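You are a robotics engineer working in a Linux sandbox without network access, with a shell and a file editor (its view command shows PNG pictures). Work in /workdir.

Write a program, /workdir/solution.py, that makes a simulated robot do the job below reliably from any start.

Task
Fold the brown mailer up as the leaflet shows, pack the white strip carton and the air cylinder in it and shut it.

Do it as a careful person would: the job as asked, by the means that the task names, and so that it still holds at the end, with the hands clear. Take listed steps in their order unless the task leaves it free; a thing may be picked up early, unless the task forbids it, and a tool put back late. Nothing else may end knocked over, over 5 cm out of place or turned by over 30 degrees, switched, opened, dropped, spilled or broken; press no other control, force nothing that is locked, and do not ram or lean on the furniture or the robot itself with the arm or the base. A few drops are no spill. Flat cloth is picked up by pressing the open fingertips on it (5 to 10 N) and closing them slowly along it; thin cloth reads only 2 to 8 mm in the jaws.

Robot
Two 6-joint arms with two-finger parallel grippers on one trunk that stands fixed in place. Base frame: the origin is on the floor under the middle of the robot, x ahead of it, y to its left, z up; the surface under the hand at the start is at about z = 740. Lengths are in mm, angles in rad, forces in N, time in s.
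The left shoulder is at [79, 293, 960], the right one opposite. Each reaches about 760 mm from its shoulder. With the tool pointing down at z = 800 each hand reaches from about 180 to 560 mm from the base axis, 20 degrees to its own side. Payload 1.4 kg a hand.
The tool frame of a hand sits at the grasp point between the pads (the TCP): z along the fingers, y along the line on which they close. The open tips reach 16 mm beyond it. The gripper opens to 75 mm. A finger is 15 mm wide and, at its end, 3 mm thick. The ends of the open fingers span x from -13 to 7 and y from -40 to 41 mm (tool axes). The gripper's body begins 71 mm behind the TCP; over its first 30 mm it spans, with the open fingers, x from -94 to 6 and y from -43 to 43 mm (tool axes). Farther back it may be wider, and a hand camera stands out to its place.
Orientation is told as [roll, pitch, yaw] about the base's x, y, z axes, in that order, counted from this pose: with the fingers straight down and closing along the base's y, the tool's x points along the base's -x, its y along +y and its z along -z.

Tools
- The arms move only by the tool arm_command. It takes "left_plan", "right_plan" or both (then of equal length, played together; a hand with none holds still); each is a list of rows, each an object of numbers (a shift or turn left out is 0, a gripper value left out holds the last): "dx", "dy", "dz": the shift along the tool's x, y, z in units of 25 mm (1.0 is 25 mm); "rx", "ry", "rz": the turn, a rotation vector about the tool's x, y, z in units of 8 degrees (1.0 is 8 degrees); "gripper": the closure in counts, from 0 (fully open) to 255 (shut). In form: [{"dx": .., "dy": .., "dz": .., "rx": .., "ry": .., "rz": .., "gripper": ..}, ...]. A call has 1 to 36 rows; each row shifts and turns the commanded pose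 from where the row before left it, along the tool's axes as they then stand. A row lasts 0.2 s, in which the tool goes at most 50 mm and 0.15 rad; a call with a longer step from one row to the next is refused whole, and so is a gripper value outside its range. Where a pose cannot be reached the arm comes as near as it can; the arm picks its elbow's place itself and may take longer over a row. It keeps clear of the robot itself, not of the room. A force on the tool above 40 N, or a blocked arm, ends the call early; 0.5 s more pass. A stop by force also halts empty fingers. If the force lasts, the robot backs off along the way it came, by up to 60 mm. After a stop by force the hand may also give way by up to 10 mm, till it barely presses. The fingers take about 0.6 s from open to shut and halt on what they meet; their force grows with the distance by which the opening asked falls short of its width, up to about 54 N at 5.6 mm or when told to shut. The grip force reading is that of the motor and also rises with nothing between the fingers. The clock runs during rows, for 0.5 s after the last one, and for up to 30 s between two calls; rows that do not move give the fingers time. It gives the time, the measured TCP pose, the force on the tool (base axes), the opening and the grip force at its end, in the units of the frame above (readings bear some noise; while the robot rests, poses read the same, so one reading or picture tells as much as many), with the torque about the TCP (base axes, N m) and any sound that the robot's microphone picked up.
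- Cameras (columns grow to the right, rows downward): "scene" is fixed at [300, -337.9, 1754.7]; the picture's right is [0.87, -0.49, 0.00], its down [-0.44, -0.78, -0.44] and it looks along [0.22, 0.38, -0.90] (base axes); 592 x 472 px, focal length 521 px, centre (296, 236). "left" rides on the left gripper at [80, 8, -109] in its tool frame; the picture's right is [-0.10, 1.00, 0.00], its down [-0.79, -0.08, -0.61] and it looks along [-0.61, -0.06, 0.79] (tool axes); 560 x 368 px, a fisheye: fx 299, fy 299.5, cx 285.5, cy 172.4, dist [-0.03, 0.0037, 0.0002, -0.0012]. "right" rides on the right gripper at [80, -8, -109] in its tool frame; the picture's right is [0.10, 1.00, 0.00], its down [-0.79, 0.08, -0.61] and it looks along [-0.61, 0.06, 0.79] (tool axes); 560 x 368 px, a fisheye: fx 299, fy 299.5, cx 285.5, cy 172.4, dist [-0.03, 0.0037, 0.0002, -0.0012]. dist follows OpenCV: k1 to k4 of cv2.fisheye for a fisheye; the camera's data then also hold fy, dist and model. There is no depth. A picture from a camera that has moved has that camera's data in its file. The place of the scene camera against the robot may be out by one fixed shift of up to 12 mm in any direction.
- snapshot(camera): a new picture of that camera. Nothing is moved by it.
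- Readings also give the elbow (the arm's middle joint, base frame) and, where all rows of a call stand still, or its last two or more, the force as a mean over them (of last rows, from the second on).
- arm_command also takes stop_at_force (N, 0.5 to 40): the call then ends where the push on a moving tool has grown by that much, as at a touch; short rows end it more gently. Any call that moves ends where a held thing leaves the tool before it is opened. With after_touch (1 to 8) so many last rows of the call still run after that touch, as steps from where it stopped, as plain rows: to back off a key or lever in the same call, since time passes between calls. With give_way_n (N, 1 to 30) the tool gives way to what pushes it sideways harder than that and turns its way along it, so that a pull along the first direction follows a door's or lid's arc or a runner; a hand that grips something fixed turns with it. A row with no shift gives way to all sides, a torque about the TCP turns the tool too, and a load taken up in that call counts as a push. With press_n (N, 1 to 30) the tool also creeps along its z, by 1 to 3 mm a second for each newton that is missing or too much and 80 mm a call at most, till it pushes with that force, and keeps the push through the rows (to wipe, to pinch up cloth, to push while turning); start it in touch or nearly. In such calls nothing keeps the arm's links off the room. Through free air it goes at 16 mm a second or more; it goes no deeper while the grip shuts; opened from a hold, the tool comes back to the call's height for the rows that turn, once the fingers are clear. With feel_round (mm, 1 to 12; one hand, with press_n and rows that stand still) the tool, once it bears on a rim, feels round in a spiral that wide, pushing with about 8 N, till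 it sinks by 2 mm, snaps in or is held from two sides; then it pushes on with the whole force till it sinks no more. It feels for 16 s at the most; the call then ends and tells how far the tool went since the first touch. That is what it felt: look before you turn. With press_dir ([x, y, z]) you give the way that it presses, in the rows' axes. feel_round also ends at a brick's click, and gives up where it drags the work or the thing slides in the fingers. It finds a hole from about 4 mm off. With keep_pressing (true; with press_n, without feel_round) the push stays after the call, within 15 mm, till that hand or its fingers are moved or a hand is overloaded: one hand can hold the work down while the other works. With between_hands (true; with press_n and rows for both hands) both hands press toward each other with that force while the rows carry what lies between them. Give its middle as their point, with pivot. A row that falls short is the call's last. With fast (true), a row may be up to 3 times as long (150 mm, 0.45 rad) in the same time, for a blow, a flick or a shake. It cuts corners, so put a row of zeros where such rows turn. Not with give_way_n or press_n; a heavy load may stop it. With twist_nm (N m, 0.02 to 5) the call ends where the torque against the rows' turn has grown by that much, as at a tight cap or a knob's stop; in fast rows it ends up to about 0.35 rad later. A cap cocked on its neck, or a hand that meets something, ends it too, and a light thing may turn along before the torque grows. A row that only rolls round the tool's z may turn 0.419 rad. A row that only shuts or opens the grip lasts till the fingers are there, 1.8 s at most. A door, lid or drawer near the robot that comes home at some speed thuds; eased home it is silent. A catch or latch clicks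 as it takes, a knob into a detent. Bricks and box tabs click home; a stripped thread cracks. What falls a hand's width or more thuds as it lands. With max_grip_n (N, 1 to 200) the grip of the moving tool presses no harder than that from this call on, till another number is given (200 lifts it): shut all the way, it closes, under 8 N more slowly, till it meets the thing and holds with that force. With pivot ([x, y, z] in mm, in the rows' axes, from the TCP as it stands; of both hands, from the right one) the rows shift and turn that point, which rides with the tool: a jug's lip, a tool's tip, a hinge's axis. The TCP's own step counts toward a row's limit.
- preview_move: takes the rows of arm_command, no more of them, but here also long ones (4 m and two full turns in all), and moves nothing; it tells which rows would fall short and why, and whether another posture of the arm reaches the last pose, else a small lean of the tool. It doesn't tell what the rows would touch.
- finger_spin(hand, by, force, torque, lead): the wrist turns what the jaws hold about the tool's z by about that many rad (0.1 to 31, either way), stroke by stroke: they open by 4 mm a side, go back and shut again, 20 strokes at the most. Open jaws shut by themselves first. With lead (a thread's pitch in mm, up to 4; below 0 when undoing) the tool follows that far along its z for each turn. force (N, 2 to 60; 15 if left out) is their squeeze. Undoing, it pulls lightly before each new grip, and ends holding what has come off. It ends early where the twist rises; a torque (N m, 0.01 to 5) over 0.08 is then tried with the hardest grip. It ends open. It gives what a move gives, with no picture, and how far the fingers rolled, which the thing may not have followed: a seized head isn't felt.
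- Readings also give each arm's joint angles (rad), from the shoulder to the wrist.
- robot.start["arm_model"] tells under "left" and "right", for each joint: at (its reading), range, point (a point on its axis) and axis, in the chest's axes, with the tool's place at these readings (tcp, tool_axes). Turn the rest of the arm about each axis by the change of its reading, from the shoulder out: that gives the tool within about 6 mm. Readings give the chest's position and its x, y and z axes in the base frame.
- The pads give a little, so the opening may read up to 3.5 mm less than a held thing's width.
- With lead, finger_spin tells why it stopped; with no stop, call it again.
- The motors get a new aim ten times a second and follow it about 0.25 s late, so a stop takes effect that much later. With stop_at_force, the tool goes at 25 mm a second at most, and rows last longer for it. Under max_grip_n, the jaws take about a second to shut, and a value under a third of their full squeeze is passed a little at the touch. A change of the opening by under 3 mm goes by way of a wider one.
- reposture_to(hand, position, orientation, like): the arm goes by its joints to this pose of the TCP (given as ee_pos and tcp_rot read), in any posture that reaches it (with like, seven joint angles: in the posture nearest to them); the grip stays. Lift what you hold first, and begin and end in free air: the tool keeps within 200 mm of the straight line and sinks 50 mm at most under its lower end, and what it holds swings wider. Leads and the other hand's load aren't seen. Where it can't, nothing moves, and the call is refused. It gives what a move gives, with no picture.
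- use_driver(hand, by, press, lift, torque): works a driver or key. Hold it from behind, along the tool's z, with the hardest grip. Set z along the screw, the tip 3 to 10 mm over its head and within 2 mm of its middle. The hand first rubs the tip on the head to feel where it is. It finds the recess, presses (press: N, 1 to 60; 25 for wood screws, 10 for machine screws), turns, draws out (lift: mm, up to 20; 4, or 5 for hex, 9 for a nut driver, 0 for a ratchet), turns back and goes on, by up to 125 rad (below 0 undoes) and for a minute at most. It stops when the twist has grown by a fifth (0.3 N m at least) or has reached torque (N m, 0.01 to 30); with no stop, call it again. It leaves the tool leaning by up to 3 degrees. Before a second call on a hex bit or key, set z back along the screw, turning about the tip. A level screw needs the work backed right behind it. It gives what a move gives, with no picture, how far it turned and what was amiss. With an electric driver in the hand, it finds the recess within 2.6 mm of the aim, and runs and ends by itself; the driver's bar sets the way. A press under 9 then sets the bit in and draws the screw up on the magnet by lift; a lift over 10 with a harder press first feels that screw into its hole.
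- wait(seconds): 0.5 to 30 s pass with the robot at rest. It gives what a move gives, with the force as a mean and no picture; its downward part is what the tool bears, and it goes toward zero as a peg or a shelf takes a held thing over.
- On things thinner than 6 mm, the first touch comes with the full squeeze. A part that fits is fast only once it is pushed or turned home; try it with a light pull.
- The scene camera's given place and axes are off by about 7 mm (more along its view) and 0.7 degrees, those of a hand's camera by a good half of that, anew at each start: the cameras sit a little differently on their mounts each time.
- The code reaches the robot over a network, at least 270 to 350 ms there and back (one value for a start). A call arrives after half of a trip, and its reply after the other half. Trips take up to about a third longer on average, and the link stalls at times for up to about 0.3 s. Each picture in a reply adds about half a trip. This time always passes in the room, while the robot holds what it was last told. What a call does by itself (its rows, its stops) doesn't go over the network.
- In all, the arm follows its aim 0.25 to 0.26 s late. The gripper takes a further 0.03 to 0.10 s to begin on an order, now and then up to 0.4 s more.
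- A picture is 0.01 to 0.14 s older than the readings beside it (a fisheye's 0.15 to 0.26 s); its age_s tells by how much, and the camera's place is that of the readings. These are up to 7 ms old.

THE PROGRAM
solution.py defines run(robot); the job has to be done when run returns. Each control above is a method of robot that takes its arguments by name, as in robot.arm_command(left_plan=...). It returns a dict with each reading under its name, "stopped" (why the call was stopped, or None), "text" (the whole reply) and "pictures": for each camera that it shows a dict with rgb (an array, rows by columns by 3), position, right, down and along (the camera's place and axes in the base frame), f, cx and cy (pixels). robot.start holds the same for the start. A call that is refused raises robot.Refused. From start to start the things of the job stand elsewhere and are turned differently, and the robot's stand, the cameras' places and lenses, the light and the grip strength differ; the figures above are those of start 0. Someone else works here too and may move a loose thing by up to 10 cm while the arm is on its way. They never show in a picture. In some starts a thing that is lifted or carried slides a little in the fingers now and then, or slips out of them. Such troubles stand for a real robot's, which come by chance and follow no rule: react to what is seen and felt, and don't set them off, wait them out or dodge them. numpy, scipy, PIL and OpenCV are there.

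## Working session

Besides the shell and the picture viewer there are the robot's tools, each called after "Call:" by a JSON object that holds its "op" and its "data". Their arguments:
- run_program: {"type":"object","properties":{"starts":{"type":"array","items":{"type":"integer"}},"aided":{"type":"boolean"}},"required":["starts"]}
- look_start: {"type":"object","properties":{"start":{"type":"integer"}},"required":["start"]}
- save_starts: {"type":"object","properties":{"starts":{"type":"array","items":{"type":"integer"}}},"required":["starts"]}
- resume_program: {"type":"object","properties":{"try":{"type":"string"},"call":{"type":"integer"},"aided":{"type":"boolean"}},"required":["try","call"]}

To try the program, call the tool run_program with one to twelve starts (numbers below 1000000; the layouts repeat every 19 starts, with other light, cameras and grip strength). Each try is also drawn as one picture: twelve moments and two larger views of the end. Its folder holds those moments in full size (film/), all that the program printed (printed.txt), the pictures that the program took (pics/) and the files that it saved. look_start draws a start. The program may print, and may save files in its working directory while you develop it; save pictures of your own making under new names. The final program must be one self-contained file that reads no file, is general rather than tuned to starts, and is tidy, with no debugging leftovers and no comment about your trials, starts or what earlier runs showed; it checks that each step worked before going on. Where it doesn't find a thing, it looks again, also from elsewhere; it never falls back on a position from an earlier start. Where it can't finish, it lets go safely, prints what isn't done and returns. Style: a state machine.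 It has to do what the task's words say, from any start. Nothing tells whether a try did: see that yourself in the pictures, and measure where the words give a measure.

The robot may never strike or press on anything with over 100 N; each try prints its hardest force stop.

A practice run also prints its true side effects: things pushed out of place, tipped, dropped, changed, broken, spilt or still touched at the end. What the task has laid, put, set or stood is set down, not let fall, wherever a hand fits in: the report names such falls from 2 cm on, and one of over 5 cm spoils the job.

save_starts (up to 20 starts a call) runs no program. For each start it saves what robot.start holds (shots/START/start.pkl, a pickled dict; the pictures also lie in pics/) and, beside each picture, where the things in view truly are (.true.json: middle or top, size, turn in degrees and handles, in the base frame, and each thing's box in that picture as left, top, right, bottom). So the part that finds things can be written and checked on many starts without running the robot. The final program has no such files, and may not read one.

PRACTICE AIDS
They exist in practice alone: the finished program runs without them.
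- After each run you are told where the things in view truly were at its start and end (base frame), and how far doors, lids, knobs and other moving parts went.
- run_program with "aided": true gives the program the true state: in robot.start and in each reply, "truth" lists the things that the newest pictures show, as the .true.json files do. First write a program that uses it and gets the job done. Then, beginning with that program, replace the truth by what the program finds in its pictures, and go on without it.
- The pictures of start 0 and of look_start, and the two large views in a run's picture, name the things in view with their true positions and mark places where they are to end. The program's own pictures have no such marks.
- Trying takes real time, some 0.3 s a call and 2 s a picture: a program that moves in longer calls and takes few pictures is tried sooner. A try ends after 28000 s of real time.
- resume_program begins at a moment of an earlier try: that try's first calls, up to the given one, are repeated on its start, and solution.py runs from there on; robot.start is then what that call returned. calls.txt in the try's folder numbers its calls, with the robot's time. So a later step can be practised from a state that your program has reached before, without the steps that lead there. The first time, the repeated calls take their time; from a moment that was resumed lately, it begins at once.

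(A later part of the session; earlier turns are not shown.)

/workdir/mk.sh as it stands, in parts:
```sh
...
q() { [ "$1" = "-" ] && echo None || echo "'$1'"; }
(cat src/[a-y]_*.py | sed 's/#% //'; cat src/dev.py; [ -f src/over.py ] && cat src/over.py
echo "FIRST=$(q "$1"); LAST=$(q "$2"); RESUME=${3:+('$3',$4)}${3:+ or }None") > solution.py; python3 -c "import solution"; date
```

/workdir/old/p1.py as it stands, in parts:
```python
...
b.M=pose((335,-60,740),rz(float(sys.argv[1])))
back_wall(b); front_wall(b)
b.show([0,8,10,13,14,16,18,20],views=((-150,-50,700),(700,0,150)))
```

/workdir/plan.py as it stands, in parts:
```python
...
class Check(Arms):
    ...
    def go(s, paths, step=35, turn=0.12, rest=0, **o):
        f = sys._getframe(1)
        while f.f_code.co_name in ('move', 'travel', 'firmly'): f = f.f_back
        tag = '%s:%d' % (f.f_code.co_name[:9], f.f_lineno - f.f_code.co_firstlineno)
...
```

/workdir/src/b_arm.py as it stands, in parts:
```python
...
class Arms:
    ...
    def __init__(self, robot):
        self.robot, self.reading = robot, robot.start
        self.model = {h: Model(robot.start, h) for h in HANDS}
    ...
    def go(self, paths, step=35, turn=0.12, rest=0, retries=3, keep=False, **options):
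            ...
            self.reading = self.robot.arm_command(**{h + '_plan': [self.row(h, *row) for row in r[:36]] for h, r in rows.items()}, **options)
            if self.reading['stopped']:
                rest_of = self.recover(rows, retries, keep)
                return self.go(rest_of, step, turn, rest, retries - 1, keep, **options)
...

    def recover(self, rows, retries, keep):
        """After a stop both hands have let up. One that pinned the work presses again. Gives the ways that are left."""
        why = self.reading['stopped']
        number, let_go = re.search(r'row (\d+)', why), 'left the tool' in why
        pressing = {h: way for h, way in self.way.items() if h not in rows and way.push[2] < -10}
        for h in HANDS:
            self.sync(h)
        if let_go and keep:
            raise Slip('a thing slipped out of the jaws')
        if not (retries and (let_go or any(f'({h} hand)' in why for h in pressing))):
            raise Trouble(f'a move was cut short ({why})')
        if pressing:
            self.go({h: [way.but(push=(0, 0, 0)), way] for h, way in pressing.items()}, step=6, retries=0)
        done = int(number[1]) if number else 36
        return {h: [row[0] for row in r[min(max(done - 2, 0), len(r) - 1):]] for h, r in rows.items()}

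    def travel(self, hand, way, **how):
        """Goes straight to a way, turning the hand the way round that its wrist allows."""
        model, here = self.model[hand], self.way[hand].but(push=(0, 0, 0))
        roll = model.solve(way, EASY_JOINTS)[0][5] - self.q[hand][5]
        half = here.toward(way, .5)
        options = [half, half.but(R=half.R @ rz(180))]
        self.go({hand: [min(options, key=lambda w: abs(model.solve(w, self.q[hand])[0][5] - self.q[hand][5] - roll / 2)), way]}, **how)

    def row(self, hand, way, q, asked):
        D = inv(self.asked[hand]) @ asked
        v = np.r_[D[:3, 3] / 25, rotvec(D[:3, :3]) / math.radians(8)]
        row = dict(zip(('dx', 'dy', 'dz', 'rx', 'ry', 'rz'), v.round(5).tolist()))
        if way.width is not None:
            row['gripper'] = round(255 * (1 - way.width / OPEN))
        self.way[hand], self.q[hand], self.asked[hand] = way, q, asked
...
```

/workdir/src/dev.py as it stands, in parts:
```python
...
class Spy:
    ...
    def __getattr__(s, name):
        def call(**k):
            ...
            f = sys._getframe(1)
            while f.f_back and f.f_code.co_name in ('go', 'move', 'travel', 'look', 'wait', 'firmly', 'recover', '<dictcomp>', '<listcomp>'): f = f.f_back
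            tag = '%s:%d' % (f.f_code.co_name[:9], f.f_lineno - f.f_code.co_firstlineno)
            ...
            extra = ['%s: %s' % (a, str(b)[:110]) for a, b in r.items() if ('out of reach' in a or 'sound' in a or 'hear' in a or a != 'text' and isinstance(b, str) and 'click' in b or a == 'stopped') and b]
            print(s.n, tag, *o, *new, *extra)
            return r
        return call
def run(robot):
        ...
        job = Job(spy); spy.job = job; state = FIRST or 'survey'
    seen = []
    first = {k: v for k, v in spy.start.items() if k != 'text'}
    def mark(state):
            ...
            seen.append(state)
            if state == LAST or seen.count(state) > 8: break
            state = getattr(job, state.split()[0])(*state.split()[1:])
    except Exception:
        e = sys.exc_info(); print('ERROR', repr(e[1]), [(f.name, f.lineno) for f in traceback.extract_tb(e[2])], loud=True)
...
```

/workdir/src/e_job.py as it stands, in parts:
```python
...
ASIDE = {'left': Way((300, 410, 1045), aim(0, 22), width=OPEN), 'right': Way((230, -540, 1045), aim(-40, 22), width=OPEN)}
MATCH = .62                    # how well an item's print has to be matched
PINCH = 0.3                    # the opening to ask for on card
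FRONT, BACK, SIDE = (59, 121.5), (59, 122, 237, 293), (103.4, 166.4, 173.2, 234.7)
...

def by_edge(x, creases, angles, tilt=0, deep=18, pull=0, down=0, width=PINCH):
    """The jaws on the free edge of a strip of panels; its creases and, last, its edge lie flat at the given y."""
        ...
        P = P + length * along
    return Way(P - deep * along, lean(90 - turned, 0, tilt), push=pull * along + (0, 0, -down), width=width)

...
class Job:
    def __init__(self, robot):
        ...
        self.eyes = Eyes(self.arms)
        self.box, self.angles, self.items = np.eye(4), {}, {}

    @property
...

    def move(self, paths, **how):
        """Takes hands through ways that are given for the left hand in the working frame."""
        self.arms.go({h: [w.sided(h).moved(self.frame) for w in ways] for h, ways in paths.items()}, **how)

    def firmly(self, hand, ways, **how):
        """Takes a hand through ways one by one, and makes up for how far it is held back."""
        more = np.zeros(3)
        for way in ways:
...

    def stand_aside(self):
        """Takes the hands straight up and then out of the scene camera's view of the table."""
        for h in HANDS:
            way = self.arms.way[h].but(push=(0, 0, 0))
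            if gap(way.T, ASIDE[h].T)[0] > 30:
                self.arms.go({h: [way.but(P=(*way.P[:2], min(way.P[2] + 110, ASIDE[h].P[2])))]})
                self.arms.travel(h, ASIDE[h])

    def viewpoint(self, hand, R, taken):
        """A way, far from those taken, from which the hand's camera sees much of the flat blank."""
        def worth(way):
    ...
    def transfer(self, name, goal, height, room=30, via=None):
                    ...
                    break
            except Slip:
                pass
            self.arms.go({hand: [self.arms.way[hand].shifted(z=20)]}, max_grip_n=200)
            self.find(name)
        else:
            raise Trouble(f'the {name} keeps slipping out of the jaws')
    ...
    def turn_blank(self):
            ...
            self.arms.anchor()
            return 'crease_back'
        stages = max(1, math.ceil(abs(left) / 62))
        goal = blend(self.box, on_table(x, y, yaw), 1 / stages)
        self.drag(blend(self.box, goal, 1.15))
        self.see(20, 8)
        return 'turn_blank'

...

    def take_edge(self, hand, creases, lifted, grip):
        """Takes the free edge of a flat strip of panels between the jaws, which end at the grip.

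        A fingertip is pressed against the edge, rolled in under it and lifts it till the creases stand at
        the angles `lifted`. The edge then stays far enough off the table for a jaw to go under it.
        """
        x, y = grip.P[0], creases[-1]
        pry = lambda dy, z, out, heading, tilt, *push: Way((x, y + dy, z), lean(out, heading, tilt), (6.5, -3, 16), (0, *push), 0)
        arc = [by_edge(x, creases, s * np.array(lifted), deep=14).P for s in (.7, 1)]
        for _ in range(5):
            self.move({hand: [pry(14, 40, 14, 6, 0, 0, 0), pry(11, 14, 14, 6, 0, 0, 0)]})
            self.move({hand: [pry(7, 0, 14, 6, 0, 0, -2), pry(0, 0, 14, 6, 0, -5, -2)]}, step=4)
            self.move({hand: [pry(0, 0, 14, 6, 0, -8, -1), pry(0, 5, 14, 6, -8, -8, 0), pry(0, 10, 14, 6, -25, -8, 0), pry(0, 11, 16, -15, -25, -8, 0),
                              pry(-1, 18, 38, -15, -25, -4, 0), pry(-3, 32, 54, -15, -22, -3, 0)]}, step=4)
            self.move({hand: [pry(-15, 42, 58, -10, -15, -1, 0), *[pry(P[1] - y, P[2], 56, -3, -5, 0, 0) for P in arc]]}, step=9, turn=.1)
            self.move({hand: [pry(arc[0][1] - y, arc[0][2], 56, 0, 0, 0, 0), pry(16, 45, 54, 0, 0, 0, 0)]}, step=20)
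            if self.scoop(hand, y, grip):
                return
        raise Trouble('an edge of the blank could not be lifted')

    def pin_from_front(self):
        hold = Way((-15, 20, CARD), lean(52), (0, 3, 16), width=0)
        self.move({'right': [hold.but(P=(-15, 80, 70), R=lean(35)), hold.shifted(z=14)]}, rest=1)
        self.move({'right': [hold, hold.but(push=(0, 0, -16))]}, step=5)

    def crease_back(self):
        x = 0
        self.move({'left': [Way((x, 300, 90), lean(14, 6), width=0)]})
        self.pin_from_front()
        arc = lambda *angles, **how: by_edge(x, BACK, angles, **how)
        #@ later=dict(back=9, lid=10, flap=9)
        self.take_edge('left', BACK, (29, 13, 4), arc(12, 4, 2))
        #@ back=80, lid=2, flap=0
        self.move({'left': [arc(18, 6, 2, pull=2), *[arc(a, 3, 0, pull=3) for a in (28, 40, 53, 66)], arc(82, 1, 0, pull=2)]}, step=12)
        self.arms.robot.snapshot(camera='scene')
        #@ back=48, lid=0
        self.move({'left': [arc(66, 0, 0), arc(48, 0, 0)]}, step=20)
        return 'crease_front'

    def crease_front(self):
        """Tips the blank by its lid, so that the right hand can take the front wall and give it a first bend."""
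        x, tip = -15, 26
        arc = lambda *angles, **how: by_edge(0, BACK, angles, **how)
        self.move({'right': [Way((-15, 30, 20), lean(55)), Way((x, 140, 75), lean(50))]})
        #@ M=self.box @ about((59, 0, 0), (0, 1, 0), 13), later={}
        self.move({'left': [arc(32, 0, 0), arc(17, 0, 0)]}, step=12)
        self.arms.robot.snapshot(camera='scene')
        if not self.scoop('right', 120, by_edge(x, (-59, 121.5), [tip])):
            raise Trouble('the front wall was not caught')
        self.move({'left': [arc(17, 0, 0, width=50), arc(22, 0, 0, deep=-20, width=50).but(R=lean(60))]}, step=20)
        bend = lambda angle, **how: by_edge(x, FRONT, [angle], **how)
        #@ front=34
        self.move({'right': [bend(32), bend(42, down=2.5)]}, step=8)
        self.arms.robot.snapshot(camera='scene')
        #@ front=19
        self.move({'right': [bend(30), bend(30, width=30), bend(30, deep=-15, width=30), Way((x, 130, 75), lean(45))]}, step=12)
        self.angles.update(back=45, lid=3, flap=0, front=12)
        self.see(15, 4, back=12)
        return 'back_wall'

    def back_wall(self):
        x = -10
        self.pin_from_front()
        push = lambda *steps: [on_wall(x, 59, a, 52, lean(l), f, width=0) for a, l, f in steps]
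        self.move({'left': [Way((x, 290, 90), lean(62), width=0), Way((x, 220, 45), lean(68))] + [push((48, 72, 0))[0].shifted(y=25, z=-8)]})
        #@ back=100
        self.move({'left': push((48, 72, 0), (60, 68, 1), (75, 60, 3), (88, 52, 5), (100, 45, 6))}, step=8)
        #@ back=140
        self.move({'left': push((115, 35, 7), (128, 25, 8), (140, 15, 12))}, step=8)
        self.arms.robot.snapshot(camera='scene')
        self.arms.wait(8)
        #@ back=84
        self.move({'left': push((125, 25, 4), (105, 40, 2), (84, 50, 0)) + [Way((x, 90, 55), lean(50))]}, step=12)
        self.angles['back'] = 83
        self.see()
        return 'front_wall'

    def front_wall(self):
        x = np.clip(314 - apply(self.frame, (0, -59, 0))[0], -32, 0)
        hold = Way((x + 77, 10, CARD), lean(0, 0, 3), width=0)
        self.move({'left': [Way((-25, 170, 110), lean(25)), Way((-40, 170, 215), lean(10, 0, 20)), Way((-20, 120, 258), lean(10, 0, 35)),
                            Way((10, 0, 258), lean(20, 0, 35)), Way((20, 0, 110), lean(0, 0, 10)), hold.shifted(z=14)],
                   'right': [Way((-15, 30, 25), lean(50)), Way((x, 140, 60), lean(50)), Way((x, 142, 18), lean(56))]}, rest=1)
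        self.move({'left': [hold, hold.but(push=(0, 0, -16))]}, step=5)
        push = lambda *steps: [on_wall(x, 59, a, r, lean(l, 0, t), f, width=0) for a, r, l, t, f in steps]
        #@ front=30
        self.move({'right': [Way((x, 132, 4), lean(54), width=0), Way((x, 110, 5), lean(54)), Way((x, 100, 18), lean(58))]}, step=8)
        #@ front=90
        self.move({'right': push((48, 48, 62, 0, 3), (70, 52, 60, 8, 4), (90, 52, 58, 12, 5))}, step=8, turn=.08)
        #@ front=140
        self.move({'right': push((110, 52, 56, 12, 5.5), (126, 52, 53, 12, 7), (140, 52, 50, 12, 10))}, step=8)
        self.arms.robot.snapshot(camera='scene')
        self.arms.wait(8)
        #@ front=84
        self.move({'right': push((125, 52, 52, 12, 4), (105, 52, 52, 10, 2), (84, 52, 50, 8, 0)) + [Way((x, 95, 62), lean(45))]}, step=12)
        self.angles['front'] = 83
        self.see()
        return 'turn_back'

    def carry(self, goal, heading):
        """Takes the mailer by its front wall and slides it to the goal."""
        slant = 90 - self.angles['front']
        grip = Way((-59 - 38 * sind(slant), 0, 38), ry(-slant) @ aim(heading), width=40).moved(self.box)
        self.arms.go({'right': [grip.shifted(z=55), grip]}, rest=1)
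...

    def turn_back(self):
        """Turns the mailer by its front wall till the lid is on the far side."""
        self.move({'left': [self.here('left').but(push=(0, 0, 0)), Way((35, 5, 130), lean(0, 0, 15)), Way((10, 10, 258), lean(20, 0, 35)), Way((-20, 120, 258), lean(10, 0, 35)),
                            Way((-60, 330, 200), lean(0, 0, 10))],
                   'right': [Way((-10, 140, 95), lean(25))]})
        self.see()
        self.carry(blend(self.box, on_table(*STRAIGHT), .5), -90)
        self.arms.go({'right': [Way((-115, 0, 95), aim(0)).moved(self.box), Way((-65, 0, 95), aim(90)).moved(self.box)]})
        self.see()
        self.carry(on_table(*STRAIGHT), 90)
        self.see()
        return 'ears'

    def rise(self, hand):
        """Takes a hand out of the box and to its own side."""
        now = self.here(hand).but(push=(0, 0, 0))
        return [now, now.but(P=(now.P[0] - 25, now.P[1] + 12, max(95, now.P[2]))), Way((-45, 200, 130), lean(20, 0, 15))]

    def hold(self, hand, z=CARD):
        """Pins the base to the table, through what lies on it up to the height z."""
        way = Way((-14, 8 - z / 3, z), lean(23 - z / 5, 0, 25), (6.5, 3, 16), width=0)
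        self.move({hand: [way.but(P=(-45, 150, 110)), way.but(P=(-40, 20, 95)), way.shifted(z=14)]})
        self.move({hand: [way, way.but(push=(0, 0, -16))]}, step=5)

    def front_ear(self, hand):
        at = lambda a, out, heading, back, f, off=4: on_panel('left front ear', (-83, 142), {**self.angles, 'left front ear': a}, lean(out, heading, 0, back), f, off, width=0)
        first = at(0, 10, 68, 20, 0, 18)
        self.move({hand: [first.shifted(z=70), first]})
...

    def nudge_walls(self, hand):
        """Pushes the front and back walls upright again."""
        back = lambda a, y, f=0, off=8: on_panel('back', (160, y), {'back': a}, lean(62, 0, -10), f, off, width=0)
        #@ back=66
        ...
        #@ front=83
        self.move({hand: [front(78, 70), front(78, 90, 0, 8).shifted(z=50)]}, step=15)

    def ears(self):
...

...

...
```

```bash
cd /workdir; cp -r src old/src_055; cat > ed1.py <<'E'
from edit import F
a=F('src/b_arm.py')
a.rep('recover','''
    def recover(self, rows, retries, keep):
        """After a stop both hands have let up. One that pinned the work presses again. Gives the ways that are left."""
        why = self.reading['stopped']
        number, let_go = re.search(r'row (\\d+)', why), 'left the tool' in why
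        pressing = {h: self.way[h] for h in HANDS if h not in rows and self.presses(h)}
        for h in HANDS:
            self.sync(h)
        if let_go and keep:
            raise Slip('a thing slipped out of the jaws')
        if not (retries and (let_go or any(f'({h} hand)' in why for h in pressing))):
            raise Trouble(f'a move was cut short ({why})')
        for h, way in pressing.items():
            self.press(h, way)
        done = int(number[1]) if number else 36
        return {h: [row[0] for row in r[min(max(done - 2, 0), len(r) - 1):]] for h, r in rows.items()}

    def presses(self, hand):
        return self.way[hand].push[2] < -10

    def press(self, hand, way):
        """Sets a hand down on the work and builds up its push, less of it if the robot takes the arm for blocked."""
        for share in (1, .85, .7):
            try:
                return self.go({hand: [way.but(push=(0, 0, 0)), way.but(push=share * way.push)]}, step=5, retries=0)
            except Trouble as trouble:
                if 'blocked' not in str(trouble):
                    raise
        raise Trouble(f'the {hand} hand could not pin the mailer')
''')
a.sub('''            if self.reading['stopped']:
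''','''            self.clicks += 'click' in self.reading['text']
            if self.reading['stopped']:
''')
a.sub("self.robot, self.reading = robot, robot.start","self.robot, self.reading, self.clicks = robot, robot.start, 0")
a.save()

j=F()
j.sub("PINCH = 0.3 ","FIT = .7                       # and how much of the mailer's outline\nPINCH = 0.3 ")
j.sub("        self.box, self.angles, self.items = np.eye(4), {}, {}\n","        self.box, self.angles, self.items, self.doubts = np.eye(4), {}, {}, {}\n")
j.sub('''    def move(self, paths, **how):
        """Takes hands through ways that are given for the left hand in the working frame."""
        self.arms.go({h: [w.sided(h).moved(self.frame) for w in ways] for h, ways in paths.items()}, **how)
''','''    def move(self, paths, **how):
        """Takes hands through ways that are given for the left hand in the working frame."""
        self.arms.go({h: [w.sided(h).moved(self.frame) for w in ways] for h, ways in paths.items()}, **how)

    def press(self, hand, way, force=16, drag=0):
        self.arms.press(hand, way.but(push=(0, drag, -force)).sided(hand).moved(self.frame))
''')
j.rep('see','''
    def fit(self, shift, turn):
        """Fits the mailer's pose and angles to a new picture, and tells whether the picture bears them out."""
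        names, box, known = list(PANELS)[1:] + ['tilt'], self.box, self.angles
        sigma = np.array([self.doubts.get(n, 7 if n in known else 1.5 * (n in PANELS)) for n in names])
        mean = np.array([known.get(n, 0) for n in names])
        flat = lambda u: box @ pose((shift * u[0], shift * u[1], 0), rz(turn * u[2]))
        state = lambda u: (flat(u) @ about((59, 0, 0), (0, 1, 0), abs(sigma[-1] * u[-1])), dict(zip(names, mean + sigma * u[3:])))
        u, covariance, share = settle([self.eyes.look('scene')], state, 3 + len(names))
        angles = state(u)[1]
        self.box, self.angles = flat(u), {n: angles[n] for n in PANELS if n in known or n in self.doubts}
        #% self.arms.robot.compare(self, angles, dict(zip(['x', 'y', 'yaw'] + names, np.sqrt(np.diag(covariance)) * np.r_[shift, shift, turn, sigma])), share)
        return share > FIT

    def doubt(self, *names, by=25):
        """Notes the creases that are about to be worked, whose angles may then be far from the known ones."""
        self.doubts = dict.fromkeys(names, by)

    def see(self, angles=(), shift=10, turn=3):
        """Looks at the mailer, which should now have these angles."""
        self.angles.update(angles)
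        if not (self.fit(shift, turn) or self.fit(2 * shift, 2 * turn)):
            raise Trouble('the mailer does not look as it should')
        self.doubts = {}

    def let_go(self):
        """Opens jaws that hold the card, backs the hands out along their fingers and stands aside."""
        for h in HANDS:
            way = self.arms.way[h].but(push=(0, 0, 0), width=self.arms.width(h) + 12 * (1 < self.arms.width(h) < 50))
            back = way.but(P=way.P - 45 * way.R[:, 2])
            if way.P[2] < TABLE + 240:
                self.arms.go({h: [way, back if self.arms.reaches(h, back) else way]}, step=12, max_grip_n=200)
        self.stand_aside()
        self.arms.anchor()
''')
j.rep('stand_aside','''
    def stand_aside(self):
        """Takes the hands straight up, as far as they reach, and then out of the scene camera's view of the table."""
        for h in HANDS:
            way = self.arms.way[h].but(push=(0, 0, 0))
            if gap(way.T, ASIDE[h].T)[0] > 30:
                above = [way.but(P=(*way.P[:2], z)) for z in np.arange(TABLE + 260, way.P[2], -30)]
                self.arms.go({h: [next((up for up in above if self.arms.reaches(h, up)), way)]})
                self.arms.travel(h, ASIDE[h])
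''')
j.sub('''            except Slip:
                pass
            self.arms.go({hand: [self.arms.way[hand].shifted(z=20)]}, max_grip_n=200)
            self.find(name)
''','''            except Slip:
                pass
            self.find(name)
''')
j.sub('''        self.drag(blend(self.box, goal, 1.15))
        self.see(20, 8)
''','''        self.drag(blend(self.box, goal, 1.15))
        self.see(shift=20, turn=8)
''')
j.rep('scoop','''
    def scoop(self, hand, y, z, grip):
        """Slides one jaw, at the height z, under a raised edge at y and takes the edge. Tells whether that worked."""
        low = lambda dy, dz: Way((grip.P[0], y + dy, z + dz), lean(54), (0, 28, 16), width=56)
        self.move({hand: [low(18, 12), low(10, 0)]}, step=20)
        self.move({hand: [low(-15, 0)]}, step=7)
        #@ **self.arms.later
        if abs(self.frame[:3, 1] @ self.arms.lag(hand)) < 9 and self.pinch(hand, grip, 56):
            return True
        self.move({hand: [low(20, 16)]})
        return False
''')
j.sub("def take_edge(self, hand, creases, lifted, grip):","def take_edge(self, hand, names, creases, lifted, grip):")
j.sub("Takes the free edge of a flat strip of panels between the jaws, which end at the grip.","Takes the free edge of a strip of panels between the jaws, which end at the grip.")
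j.sub("        A fingertip is pressed against the edge, rolled in under it","        If the strip lies flat, a fingertip is pressed against the edge, rolled in under it")
j.sub('''        x, y = grip.P[0], creases[-1]
''','''        x, y = grip.P[0], creases[-1]
        edge = lambda deep, **how: by_edge(x, creases, [self.angles.get(name, 0) for name in names], deep, **how)
        height = edge(0).P[2]
        if height > 55:
            self.move({hand: [edge(-35, width=50).shifted(z=30), edge(-25, width=50)]})
            if self.pinch(hand, edge(20)):
                return
            raise Trouble('a raised edge was missed')
        self.move({hand: [Way((x, y + 15, 95), lean(14, 6), width=0)]})
        if height > 12 and self.scoop(hand, y, 4, grip):
            return
''')
j.sub("            if self.scoop(hand, y, grip):\n                return\n        raise Trouble('an edge","            if self.scoop(hand, y, 4, grip):\n                return\n        raise Trouble('an edge")
j.sub("def by_edge(x, creases, angles, tilt=0, deep=18, pull=0, down=0, width=PINCH):","def by_edge(x, creases, angles, deep=18, tilt=0, pull=0, down=0, width=PINCH):")
j.sub("return Way(P - deep * along, lean(90 - turned, 0, tilt), push=","return Way(P - deep * along, lean(90 - turned, 0, tilt), push=")
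j.rep('pin_from_front','''
    def pin_from_front(self):
        """Pins the base with the right hand, which comes from above in case the blank has tipped onto its lid."""
        hold = Way((-15, 20, CARD), lean(52), (0, 3, 16), width=0)
        if not self.arms.presses('right'):
            self.move({'right': [hold.but(P=(-15, 130, 135), R=lean(35)), hold.but(P=(-15, 35, 115), R=lean(28))]})
            self.move({'right': [hold.but(P=(-15, 22, 35), R=lean(35)), hold.shifted(z=14)]}, step=18, rest=1)
            self.press('right', hold)
''')
j.rep('crease_back','''
    def crease_back(self):
        """Raises the back wall by the lid's far edge, to give it a first bend."""
        arc = lambda *angles, **how: by_edge(0, BACK, angles, **how)
        self.doubt('back', 'lid', 'tilt', by=15)
        self.pin_from_front()
        #@ later=dict(back=9, lid=10, flap=9)
        self.take_edge('left', ('back', 'lid', 'flap'), BACK, (29, 13, 4), arc(12, 4, 2))
        #@ back=80, lid=2, flap=0
        self.move({'left': [*[arc(a, b, 0, pull=3) for a, b in ((18, 6), (28, 3), (40, 3), (53, 3), (66, 3)) if a > self.angles.get('back', 0)],
                            arc(82, 1, 0, pull=2)]}, step=12)
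        #@ back=48, lid=0
        self.move({'left': [arc(66, 0, 0), arc(48, 0, 0)]}, step=20)
        self.angles.update(back=30, lid=5)
        self.check_pinch('left')
        return 'crease_front'

    def check_pinch(self, hand):
        if self.arms.width(hand) < 1.2:
            raise Trouble(f'the card is not in the {hand} hand')
''')
j.rep('crease_front','''
    def crease_front(self):
        """Tips the blank by its lid, so that the right hand can take the front wall and give it a first bend."""
        x, tip = -15, 26
        arc = lambda *angles, **how: by_edge(0, BACK, angles, **how)
        if not 1.2 < self.arms.width('left') < 6:
            return 'crease_back'
        self.move({'right': [Way((-15, 30, 20), lean(55)), Way((x, 140, 75), lean(50))]})
        #@ M=self.box @ about((59, 0, 0), (0, 1, 0), 13), later={}
        self.move({'left': [arc(32, 0, 0), arc(17, 0, 0)]}, step=12)
        if not self.scoop('right', 120, 14, by_edge(x, (-59, 121.5), [tip])):
            raise Trouble('the front wall was not caught')
        self.move({'left': [arc(17, 0, 0, width=50), arc(22, 0, 0, deep=-20, width=50).but(R=lean(60))]}, step=20)
        bend = lambda angle, **how: by_edge(x, FRONT, [angle], **how)
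        #@ front=34
        self.move({'right': [bend(32), bend(45, down=2.5)]}, step=8)
        self.check_pinch('right')
        #@ front=19
        self.move({'right': [bend(30), bend(30, width=30), bend(30, deep=-20, width=30), Way((x, 145, 80), lean(45))]}, step=12)
        self.move({'left': [Way((0, 320, 150), lean(55), width=0)]})
        self.pin_from_front()
        self.see({'front': 13}, 15, 4)
        return 'back_wall'
''')
j.rep('back_wall','''
    def back_wall(self):
        """Pushes the back wall far over and holds it there, so that it springs back to about upright."""
        x, start = -10, self.angles['back']
        if start > 72:
            return 'front_wall'
        self.doubt('back')
        push = lambda *steps: [on_wall(x, 59, a, 52, lean(out), f, width=0) for a, out, f in steps if a > start]
        ways = push((48, 72, 0), (60, 68, 1), (75, 60, 3), (88, 52, 5), (100, 45, 6), (115, 35, 7), (128, 25, 8), (140, 15, 12))
        self.pin_from_front()
        self.move({'left': [Way((x, 310, 110), lean(62), width=0), Way((x, 290, 80), lean(64)), Way((x, 220, 45), lean(68)), Way((x, 121, 30), lean(72))]})
        #@ back=140
        self.move({'left': ways}, step=8)
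        self.arms.wait(8)
        #@ back=84
        self.move({'left': push((125, 25, 4), (105, 40, 2), (84, 50, 0)) + [Way((x, 90, 55), lean(50))]}, step=12)
        self.see({'back': 82})
        return 'back_wall'
''')
j.rep('front_wall','''
    def front_wall(self):
        """The same for the front wall, while the left hand pins the base from over the lid."""
        x, start = np.clip(314 - apply(self.frame, (0, -59, 0))[0], -32, 0), self.angles['front']
        if start > 72:
            return 'turn_back'
        self.doubt('front')
        push = lambda *steps: [on_wall(x, 59, a, 51, lean(out, 0, tilt), f, width=0) for a, out, tilt, f in steps if a > start]
        under = lambda r, off: on_wall(x, 59, start, r, lean(54), off=off, width=0)
        hold = Way((x + 77, 10, CARD), lean(0, 0, 3), width=0)
        clear = [Way((-15, 30, 25), lean(50))] * self.arms.presses('right') + [Way((x, 145, 75), lean(50), width=0), Way((x, 142, 18), lean(56))]
        if self.arms.presses('left'):
            self.move({'right': clear})
        else:
            self.move({'left': OVER_LID + [Way((20, 0, 110), lean(0, 0, 10)), hold.shifted(z=14)], 'right': clear}, rest=1)
            self.press('left', hold, 22, -2)
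        #@ front=30
        self.move({'right': [Way((x, 132, 4), lean(54), width=0), under(51, 8.5)]}, step=8)
        #@ front=140
        self.move({'right': push((25, 58, 0, 3), (48, 62, 0, 3.5), (70, 60, 8, 4), (90, 58, 12, 4.5), (110, 56, 12, 5.5), (126, 53, 12, 7), (140, 50, 12, 10))}, step=8, turn=.08)
        self.arms.wait(8)
        #@ front=84
        self.move({'right': push((125, 52, 12, 4), (105, 52, 10, 2), (84, 50, 8, 0)) + [Way((x, 105, 62), lean(45))]}, step=12)
        self.see({'front': 81})
        return 'front_wall'
''')
j.sub("MATCH = .62","OVER_LID = [Way((-25, 170, 110), lean(25), width=0), Way((-40, 170, 215), lean(10, 0, 20)), Way((-20, 120, 258), lean(10, 0, 35)), Way((10, 0, 258), lean(20, 0, 35))]\nMATCH = .62")
j.rep('carry','')
j.rep('turn_back','''
    def turn_back(self):
        """Takes the mailer by its front wall and slides it round till the lid is on the far side."""
        goal, heading = on_table(*STRAIGHT), 90
        if self.arms.presses('left'):
            self.move({'left': [self.here('left').but(push=(0, 0, 0)), Way((35, 5, 130), lean(0, 0, 15)), *OVER_LID[:1:-1], Way((-60, 330, 200), lean(0, 0, 10))],
                       'right': [Way((-10, 140, 95), lean(25))]})
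            self.see()
        if gap(self.box, goal)[0] < 12 and abs(yaw_of(self.box)) < 4:
            return 'ears right'
        if yaw_of(self.box) > 60:
            goal, heading = blend(self.box, goal, .5), -90
        slant = 90 - self.angles['front']
        grip = lambda box, width=PINCH: Way((-59 - 38 * sind(slant), 0, 38), ry(-slant) @ aim(heading), width=width).moved(box)
        self.arms.go({'right': [Way((-115, 0, 100), aim(min(heading, 0)), width=40).moved(self.box), grip(self.box, 40).shifted(z=55), grip(self.box, 40)]}, rest=1)
        self.arms.go({'right': [grip(self.box)]}, rest=1)
        self.check_pinch('right')
        #@ M=goal
        self.arms.go({'right': [grip(blend(self.box, goal, s)) for s in (.25, .5, .75, 1)]}, step=15, turn=.08)
        self.box = goal
        self.arms.go({'right': [grip(goal, 40)]}, rest=1)
        self.arms.go({'right': [grip(goal, 40).shifted(z=55), Way((-115, 0, 100), aim(0)).moved(goal)]})
        self.see()
        return 'turn_back'
''')
j.rep('rise','''
    def rise(self, hand):
        """The ways that take a hand out of the box and to its own side."""
        now = self.here(hand).but(push=(0, 0, 0))
        return [now, now.but(P=(now.P[0] - 25, now.P[1] + 12, 95)) if now.P[2] < 90 else now, Way((-45, 200, 130), lean(20, 0, 15))]
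''')
j.rep('hold','''
    def hold(self, hand, z=CARD):
        """Pins the base to the table, through what lies on it up to the height z."""
        way = Way((-14, 8 - z / 3, z), lean(23 - z / 5, 0, 25), (6.5, 3, 16), width=0)
        if not self.arms.presses(hand):
            self.move({h: self.rise(h) for h in HANDS})
            self.move({hand: [way.but(P=(-45, 150, 110)), way.but(P=(-40, 20, 95)), way.shifted(z=14)]})
            self.press(hand, way)
''')
j.rep('ears','''
    def ears(self, hand):
        front, back = f'{hand} front ear', f'{hand} back ear'
        if min(self.angles.get(front, 0), self.angles.get(back, 0)) > 60:
            return 'ears left' if hand == 'right' else 'square'
        self.doubt(front, back)
        self.hold(OTHER[hand])
        if self.angles.get(front, 0) <= 60:
            self.front_ear(hand)
        if self.angles.get(back, 0) <= 60:
            self.back_ear(hand)
        self.see({front: 86, back: 82, 'back': 67, 'front': 72})
        return f'ears {hand}'
''')
j.sub('''    def nudge_walls(self, hand):
        """Pushes the front and back walls upright again."""
''','''    def square(self):
        """Pushes the front and back walls, which have given way, upright again."""
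        hand = 'left'
        if min(self.angles['back'], self.angles['front']) > 75:
            return 'crease_side left'
        self.hold('right')
''')
j.sub('''front(78, 90, 0, 8).shifted(z=50)]}, step=15)
''','''front(78, 90, 0, 8).shifted(z=50)]}, step=15)
        self.see({'back': 81, 'front': 81})
        return 'square'
''')
j.rep('crease_side','''
    def crease_side(self, hand):
        """Raises a side wall by its edge, then bends the inner wall against the outer one."""
        arc = lambda outer, bend, **how: by_edge(-6, SIDE, (outer, bend / 2, bend / 2), tilt=24, **how)
        names = [f'{hand} {part}' for part in ('outer', 'top', 'inner')]
        if self.angles.get(names[1], 0) + self.angles.get(names[2], 0) > 40:
            return f'roll_side {hand}'
        self.doubt(names[0], names[2], by=20)
        self.hold(OTHER[hand])
        #@ later={hand + ' outer': 12, hand + ' top': 9, hand + ' inner': 9}
        self.take_edge(hand, names, SIDE, (32, 8, 7), arc(24, 10))
        #@ **{hand + ' outer': 82, hand + ' top': 0, hand + ' inner': 0}
        self.move({hand: [arc(45, 6, pull=2), arc(65, 4, pull=2), arc(82, 2, pull=1)]}, step=10)
        self.arms.wait(2)
        #@ **{hand + ' outer': 25, hand + ' top': 20, hand + ' inner': 20}
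        self.move({hand: [arc(55, 10), arc(25, 40, down=1.5)]}, step=10)
        self.check_pinch(hand)
        self.move({OTHER[hand]: self.rise(OTHER[hand])})
        #@ **{hand + ' outer': 0, hand + ' top': 59, hand + ' inner': 59}
        self.move({hand: [arc(2, 65, down=2.5), arc(0, 90, down=3), arc(0, 118, down=3)]}, step=8)
        self.arms.wait(4)
        #@ **{hand + ' outer': 35, hand + ' top': 36, hand + ' inner': 36}
        self.move({hand: [arc(15, 90, down=1), arc(35, 72)]}, step=10)
        #@ **{hand + ' outer': 42}
        self.move({hand: [arc(38, 72, width=45), arc(42, 66, deep=-25, width=45), Way((-20, 215, 150), lean(15, 0, 18))]}, step=15)
        self.see(zip(names, (21, 1, 60)))
        return f'crease_side {hand}'
''')
j.rep('roll_side','''
    def roll_side(self, hand):
        """One jaw stands the outer wall up, the other leads the inner wall over, and the palm presses its tabs home."""
        x, r = -6, 36
        names = [f'{hand} {part}' for part in ('outer', 'top', 'inner')]
        start = self.angles[names[0]]
        if start > 78:
            return 'crease_side right' if hand == 'left' else 'pack'
        def lead(outer, bend, out, tilt, inward=0, down=0, width=None, off=2):
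            angles = {'left outer': outer, 'left top': bend * bend / 400, 'left inner': bend - bend * bend / 400}
            way = on_panel('left inner', (x, SIDE[2] + r), angles, lean(out, 0, tilt), 0, off)
            width = width or (SIDE[0] + 2 - way.P[1]) / cosd(out)
            return way.but(at=(0, -width / 2, 16), push=(0, -inward, -down), width=width)
        self.doubt(names[0])
        self.hold(OTHER[hand])
        first = lead(start, 60, 58, 12, width=50, off=22)
        self.move({hand: [first.shifted(y=25, z=70), first]})
        #@ **{hand + ' outer': 70, hand + ' top': 5, hand + ' inner': 70}
        self.move({hand: [lead(start, 60, 58, 12, width=50)] + [lead(45, 66, 56, 14, 1.2, 0, 54)] * (start < 40) + [lead(70, 72, 54, 17, 2, 0, 56)]}, step=9)
        #@ **{hand + ' outer': 90}
        self.firmly(hand, [lead(84, 72, 51, 19, 2.5, 0, 57), lead(90, 76, 47, 20, 2.5)], step=7)
        self.arms.robot.snapshot(camera='scene')
        #@ **{hand + ' top': 75, hand + ' inner': 100}
        self.firmly(hand, [lead(90, bend, out, tilt, 2, down) for bend, out, tilt, down in
                           ((88, 40, 22, 1.5), (100, 33, 23, 2.5), (112, 28, 25, 3), (124, 23, 27, 3), (136, 18, 28, 2.5), (148, 13, 28, 2), (160, 8, 28, 1), (172, 3, 28, 0))], step=4)
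        self.latch(hand)
        self.move({hand: self.rise(hand)[1:]})
        self.see({**dict.fromkeys(names, 90), 'back': 86, 'front': 86})
        if self.angles[names[0]] <= 78:
            self.angles.update(zip(names[1:], (28, 75)))
        return f'roll_side {hand}'

    def latch(self, hand):
        clicks = self.arms.clicks
        palm = lambda z, width, force=0: Way((-36, 100, z), lean(0, 0, 47), (6, 0, -71), (0, 0, -force), width)
        #@ **{hand + ' top': 60, hand + ' inner': 120}
        self.move({hand: [Way((-6, 100, 32), lean(0, 0, 28), width=11)]}, rest=2)
        self.move({hand: [palm(85, 11), palm(69, 11)]}, step=6, rest=1)
        for force, width in ((6, 11), (12, 11), (18, 11), (18, 7), (24, 7), (24, 11)):
            self.move({hand: [palm(66, width, force)]}, rest=3)
            if self.arms.clicks > clicks:
                break
        self.arms.robot.snapshot(camera='scene')
        self.move({hand: [palm(66, width), palm(85, width)]}, step=8)
        if self.arms.clicks == clicks:
            def hook(out, s, down):
                width = (8 + s * sind(out)) / cosd(out)
                return Way((-6, 96, 66), lean(out, 0, 28), (0, -width / 2, 16 - s / cosd(28)), (0, 0, -down), width)
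            self.move({hand: [hook(15, 30, 0), hook(30, 25, 0), hook(45, 20, 0)]}, step=6)
            for f in (5, 10, 16):
                self.move({hand: [hook(45, 20, f)]}, rest=2)
            for out, s in ((35, 22), (25, 25), (15, 28), (8, 30), (0, 32)):
                self.move({hand: [hook(out, s, 12)]}, step=5, rest=1)
            self.move({hand: [hook(0, 32, 0)]}, step=5, rest=1)
        self.move({hand: [self.here(hand).but(width=28)]}, rest=2)
        self.move({hand: [Way((-20, 100, 100), lean(0, 0, 28))]}, step=20)
''')
j.sub("        self.move({h: self.rise(h) for h in HANDS})\n        self.hold(OTHER[hand], CARD + ITEMS","        self.doubt(f'{hand} wing')\n        self.hold(OTHER[hand], CARD + ITEMS")
j.sub("""        self.angles[f'{hand} wing'] = 80
        self.see()""","""        self.see({f'{hand} wing': 80})""")
j.sub("""        self.angles['flap'] = 50
        self.see()""","""        self.see({'flap': 50})""")
j.sub("""        self.angles.update(lid=90, flap=90)
        self.see()
        self.arms.wait(20)
        self.see()""","""        self.doubt('lid')
        self.see({'lid': 90, 'flap': 90})
        self.arms.wait(20)
        self.see()""")
j.save()

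d=F('src/dev.py')
d.sub("""            if state == LAST or seen.count(state) > 8: break
            state = getattr(job, state.split()[0])(*state.split()[1:])
""","""            if state == LAST or seen.count(state) > (9 if state == 'turn_blank' else 2 if state.startswith('roll') else 4): break
            try:
                state = getattr(job, state.split()[0])(*state.split()[1:])
            except (Trouble, robot.Refused):
                e = sys.exc_info(); print('TROUBLE', spy.n, state, str(e[1])[:120], [(f.name, f.lineno) for f in traceback.extract_tb(e[2])][1:4], loud=True)
                fails += 1
                if fails > 4 or state in ('tuck',): break
                job.let_go()
                if state != 'survey': job.see(shift=20, turn=8)
        print('END', state, 't=%.0f' % job.arms.reading['time_s'], spy.last, loud=True)
""")
d.sub("    seen = []\n","    seen = []; fails = 0\n")
d.sub("'firmly', 'recover',","'firmly', 'recover', 'press', 'fit',")
d.sub("""            print(s.n, tag, *o, *new, *extra)
""","""            extra += [l[:120] for l in r.get('text', '').split('\\n') if re.search('click|sound|heard|thud', l)]
            print(s.n, tag, *o, *new, *extra)
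""")
d.save()
E
python3 ed1.py; mv src/over.py old/over_055.py; cat p1.py; grep -n "job.see\|def dry" plan.py; ./mk.sh - -
```

```text
from plan import *
j=dry((370,15,0),back=88,front=88,lid=5,left_front_ear=90,left_back_ear=90,right_front_ear=90,right_back_ear=90,left_outer=90,left_top=90,left_inner=90,right_outer=90,right_top=90,right_inner=90)
j.arms.quiet=True; j.move({h: j.rise(h) for h in HANDS}); j.arms.quiet=False
j.firmly=lambda h,w,**k: j.move({h:w},**k)
play(j,'wing left')
print([(i,f[0]) for i,f in enumerate(j.arms.frames)])
j.arms.show(eval(sys.argv[1]),views=((-150,-480,130),),cols=4)
150:def dry(box, i=12, **angles):
151:    job = Job(Fake(i)); job.arms.__class__ = Check; job.arms.way = {}; job.arms.setup(job); job.box = on_table(*box); job.see = lambda *a, **k: None; job.look_at = lambda name, *a, **k: job.items[name]
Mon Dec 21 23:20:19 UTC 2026
```

```bash
cd /workdir; sed -i 's/job.see = lambda \*a, \*\*k: None;/job.see = lambda angles=(), *a, **k: job.angles.update(angles); job.check_pinch = lambda h: None;/' plan.py
sed -i "s/in ('move', 'travel', 'firmly'): f/in ('move', 'travel', 'firmly', 'press'): f/" plan.py
cat > p7.py <<'E'
from plan import *
j=dry(SIDEWAYS)
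j.arms.quiet=True; j.arms.go({h: [Way((330, 270, TABLE + 130), aim(), width=0).sided(h)] for h in HANDS}); j.arms.quiet=False
j.firmly=lambda h,w,**k: j.move({h:w},**k)
def sq(): j.angles.update(back=81,front=81)
play(j,'crease_back','square'); j.angles.update(back=67); play(j,'square','pack')
print([(i,f[0]) for i,f in enumerate(j.arms.frames) if f[0].startswith(('latch','roll'))])
pickle.dump(j.arms.frames,open('/tmp/fr.pkl','wb'))
E
time python3 p7.py
```

```text
== crease_back 2
14  37.9 crease_ba:8  l-q4=0.20
15  40.4 crease_ba:11 l-q4=0.20
== crease_front 40
25  61.4 crease_fr:18 l-obs=13(wrist/board)
28  68.3 pin_from_:6  r-box=-2(body/front)
== back_wall 68
29  71.2 back_wall:9  l-obs=7(wrist/board) r-box=-2(body/front) l-jump=0.37
30  75.7 back_wall:11 r-box=-2(body/front)
31  87.0 back_wall:14 r-box=-2(body/front)
== back_wall 87
== front_wall 87Traceback (most recent call last):
  File "/workdir/p7.py", line 6, in <module>
    play(j,'crease_back','square'); j.angles.update(back=67); play(j,'square','pack')
    ~~~~^^^^^^^^^^^^^^^^^^^^^^^^^^
  File "/workdir/plan.py", line 157, in play
    print('==', state, '%.0f' % job.arms.robot.r['time_s']); state = getattr(job, state.split()[0])(*state.split()[1:])
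                                                                     ~~~~~~~~~~~~~~~~~~~~~~~~~~~~~~^^^^^^^^^^^^^^^^^^^^
  File "src", line 1235, in front_wall
TypeError: can't multiply sequence by non-int of type 'numpy.bool'

real	0m9.054s
user	0m9.169s
sys	0m0.068s
```

```bash
cd /workdir; python3 - <<'E'
from edit import F
a=F('src/b_arm.py'); a.sub("return self.way[hand].push[2] < -10","return bool(self.way[hand].push[2] < -10)"); a.save()
j=F()
j.sub("        self.move({'left': [Way((0, 320, 150), lean(55), width=0)]})\n","")
j.sub("[Way((x, 310, 110), lean(62), width=0), Way((x, 290, 80), lean(64)), Way((x, 220, 45), lean(68)),","[Way((x, 290, 90), lean(62), width=0), Way((x, 220, 45), lean(68)),")
j.sub("* (start < 40)","* int(start < 40)")
j.save()
E
time python3 p7.py
```

```text
== crease_back 2
14  37.9 crease_ba:8  l-q4=0.20
15  40.4 crease_ba:11 l-q4=0.20
== crease_front 40
27  67.0 pin_from_:6  r-box=-2(body/front)
== back_wall 67
28  69.3 back_wall:9  r-box=-2(body/front) l-jump=0.37
29  73.8 back_wall:11 r-box=-2(body/front)
30  85.1 back_wall:14 r-box=-2(body/front)
== back_wall 85
== front_wall 85
31  90.8 front_wal:13 r-box=2(body/front) r-obs=8(yawmotor/gauges)
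32  93.5 front_wal:14 r-obs=8(yawmotor/gauges)
33  95.6 front_wal:16 r-obs=12(yawmotor/gauges)
34 100.3 front_wal:18 hands=19(body/finger+) l-box=6(finger-/front)
35 111.6 front_wal:21 hands=23(body/finger+)
== front_wall 112
== turn_back 112
== turn_back 130
42 134.9 turn_back:13 r-bar=23(finger+/bar)
== turn_back 145
== ears right 145
52 161.1 front_ear:7  r-box=1(finger+/right front ear)
54 173.5 back_ear:3   r-obs=20(body/leaflet) r-jump=0.31
56 178.7 back_ear:7   r-box=-1(body/right wing)
== ears right 189
== ears left 189
63 205.6 front_ear:7  l-box=-0(finger-/left front ear)
64 215.5 front_ear:11 l-box=4(finger-/left front ear)
65 218.0 back_ear:3   l-tab=6(body) l-q4=0.16 l-jump=0.31
67 223.2 back_ear:7   l-box=-4(body/left wing)
68 233.1 back_ear:11  l-box=4(body/left wing) l-jump=0.30
== ears left 233
== square 233
69 236.2 square:8     l-box=1(finger-/left wing) l-obs=16(body/leaflet) MISS left (0, 3) l-q4=0.03 l-jump=0.31
70 238.9 square:10    l-box=2(finger-/left wing) l-obs=19(finger+/leaflet) r-box=6(body/lid) l-q4=0.14
71 241.2 square:12    l-q4=0.03
72 245.5 square:15    l-bar=19(cam/bar) l-q4=0.03
73 247.6 square:17    l-bar=25(cam/bar) r-box=3(body/front)
74 249.5 square:19    r-box=4(body/front)
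== square 250
== crease_side left 250
78 260.3 take_edge:22 l-q4=0.18
79 262.8 take_edge:24 l-q4=0.18
80 264.7 take_edge:25 l-obs=18(wrist/board)
88 286.1 crease_si:18 l-box=-1(finger-/left inner)
89 292.6 crease_si:21 l-box=6(finger-/left inner)
== crease_side left 296
== roll_side left 296
97 315.0 <lambda>:0   l-box=-0(finger+/left front ear)
98 316.5 latch:4      hands=24(yawmotor/yawmotor) l-box=-1(finger+/left front ear)
99 319.2 latch:5      hands=20(yawmotor/yawmotor) l-box=-6(body/left top)
100 321.1 latch:7      l-box=-8(body/left top)
101 323.0 latch:7      l-box=-8(body/left top)
102 324.9 latch:7      l-box=-8(body/left top)
103 326.6 latch:7      l-box=-8(body/left top)
104 328.5 latch:7      l-box=-8(body/left top)
105 330.2 latch:7      l-box=-8(body/left top)
106 332.9 latch:11     hands=24(yawmotor/yawmotor) l-box=-8(body/left top)
107 335.8 latch:16     l-box=0(finger-/left inner)
108 337.5 latch:18     l-box=2(finger-/left top)
109 339.2 latch:18     l-box=2(finger-/left top)
110 340.9 latch:18     l-box=2(finger-/left top)
111 342.4 latch:20     l-box=0(finger-/left top)
112 343.9 latch:20     l-box=-1(finger-/left inner)
113 345.4 latch:20     l-box=-1(finger-/left inner)
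114 346.9 latch:20     l-box=-1(finger-/left inner)
115 348.4 latch:20     l-box=-1(finger-/left inner)
116 350.1 latch:21     l-box=-1(finger+/left outer)
117 351.6 latch:22     l-box=6(finger+/left front ear)
== roll_side left 355
== crease_side right 355
128 377.7 take_edge:25 r-obs=7(yawmotor/gauges)
129 379.0 scoop:3      r-obs=5(yawmotor/gauges)
130 380.7 scoop:4      r-obs=11(yawmotor/gauges)
136 399.1 crease_si:18 r-box=-1(finger+/right inner)
137 405.6 crease_si:21 r-box=6(finger+/right inner)
== crease_side right 409
== roll_side right 409
145 428.0 <lambda>:0   hands=24(yawmotor/yawmotor) r-box=-0(finger-/right front ear)
146 429.5 latch:4      hands=18(yawmotor/yawmotor) r-box=-1(finger-/right front ear)
147 432.2 latch:5      hands=18(yawmotor/yawmotor) r-box=-6(body/right top)
148 434.1 latch:7      r-box=-8(body/right top)
149 436.0 latch:7      r-box=-8(body/right top)
150 437.9 latch:7      r-box=-8(body/right top)
151 439.6 latch:7      r-box=-8(body/right top)
152 441.5 latch:7      r-box=-8(body/right top)
153 443.2 latch:7      r-box=-8(body/right top)
154 445.9 latch:11     r-box=-8(body/right top)
155 448.8 latch:16     r-box=0(finger+/right inner)
156 450.5 latch:18     r-box=2(finger+/right top)
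157 452.2 latch:18     r-box=2(finger+/right top)
158 453.9 latch:18     r-box=2(finger+/right top)
159 455.4 latch:20     r-box=0(finger+/right top)
160 456.9 latch:20     r-box=-1(finger+/right inner)
161 458.4 latch:20     r-box=-1(finger+/right inner)
162 459.9 latch:20     r-box=-1(finger+/right inner)
163 461.4 latch:20     r-box=-1(finger+/right inner)
164 463.1 latch:21     r-box=-1(finger-/right outer)
165 464.6 latch:22     r-box=6(finger-/right front ear)
== roll_side right 468
[(94, 'roll_side:15'), (95, 'roll_side:17'), (98, 'latch:4'), (99, 'latch:5'), (100, 'latch:7'), (101, 'latch:7'), (102, 'latch:7'), (103, 'latch:7'), (104, 'latch:7'), (105, 'latch:7'), (106, 'latch:11'), (107, 'latch:16'), (108, 'latch:18'), (109, 'latch:18'), (110, 'latch:18'), (111, 'latch:20'), (112, 'latch:20'), (113, 'latch:20'), (114, 'latch:20'), (115, 'latch:20'), (116, 'latch:21'), (117, 'latch:22'), (118, 'latch:23'), (119, 'roll_side:25'), (142, 'roll_side:15'), (143, 'roll_side:17'), (146, 'latch:4'), (147, 'latch:5'), (148, 'latch:7'), (149, 'latch:7'), (150, 'latch:7'), (151, 'latch:7'), (152, 'latch:7'), (153, 'latch:7'), (154, 'latch:11'), (155, 'latch:16'), (156, 'latch:18'), (157, 'latch:18'), (158, 'latch:18'), (159, 'latch:20'), (160, 'latch:20'), (161, 'latch:20'), (162, 'latch:20'), (163, 'latch:20'), (164, 'latch:21'), (165, 'latch:22'), (166, 'latch:23'), (167, 'roll_side:25')]
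real	0m48.370s
user	0m48.478s
sys	0m0.068s
```

```bash
cd /workdir; for d in runs/04[5-9]* runs/05[0-5]*; do [ -f $d/trace.txt ] && echo $d $(grep '^== ' $d/trace.txt | sed -n '1p;$p' | awk '{print $(NF-1),$NF}'); done; ./mk.sh - -
```

```text
runs/052_start0 t=0 21:08:47 t=69 21:10:31
runs/052_start11 t=0 21:08:49 t=71 21:10:31
runs/052_start12 t=0 21:08:29 t=69 21:10:21
runs/052_start14 t=0 21:08:28 t=69 21:10:20
runs/052_start15 t=0 21:08:27 t=67 21:10:16
runs/052_start4 t=0 21:08:24 t=70 21:10:15
runs/053_start0 t=0 21:16:13 t=200 21:20:48
runs/053_start12 t=0 21:16:13 t=568 21:32:14
runs/053_start15 t=0 21:16:13 t=545 21:31:17
runs/053_start4 t=0 21:16:13 t=726 21:37:21
runs/054_start4 t=525 21:58:35 t=525 21:58:35
runs/055_start0 t=0 22:08:10 t=302 22:17:06
runs/055_start12 t=0 22:08:10 t=76 22:11:53
runs/055_start14 t=0 22:07:23 t=285 22:16:27
runs/055_start15 t=0 22:07:26 t=537 22:21:22
runs/055_start2 t=0 22:07:19 t=394 22:18:22
runs/055_start4 t=0 22:08:09 t=78 22:11:47
runs/055_start7 t=0 22:08:02 t=601 22:22:26
runs/055_start9 t=0 22:07:25 t=228 22:14:56
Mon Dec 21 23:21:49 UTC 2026
```

```bash
cd /workdir; sed -i "s/else 2 if state.startswith('roll')/else 3 if state.startswith('roll')/" src/dev.py; ./mk.sh - -
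```

```text
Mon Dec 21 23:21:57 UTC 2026
```

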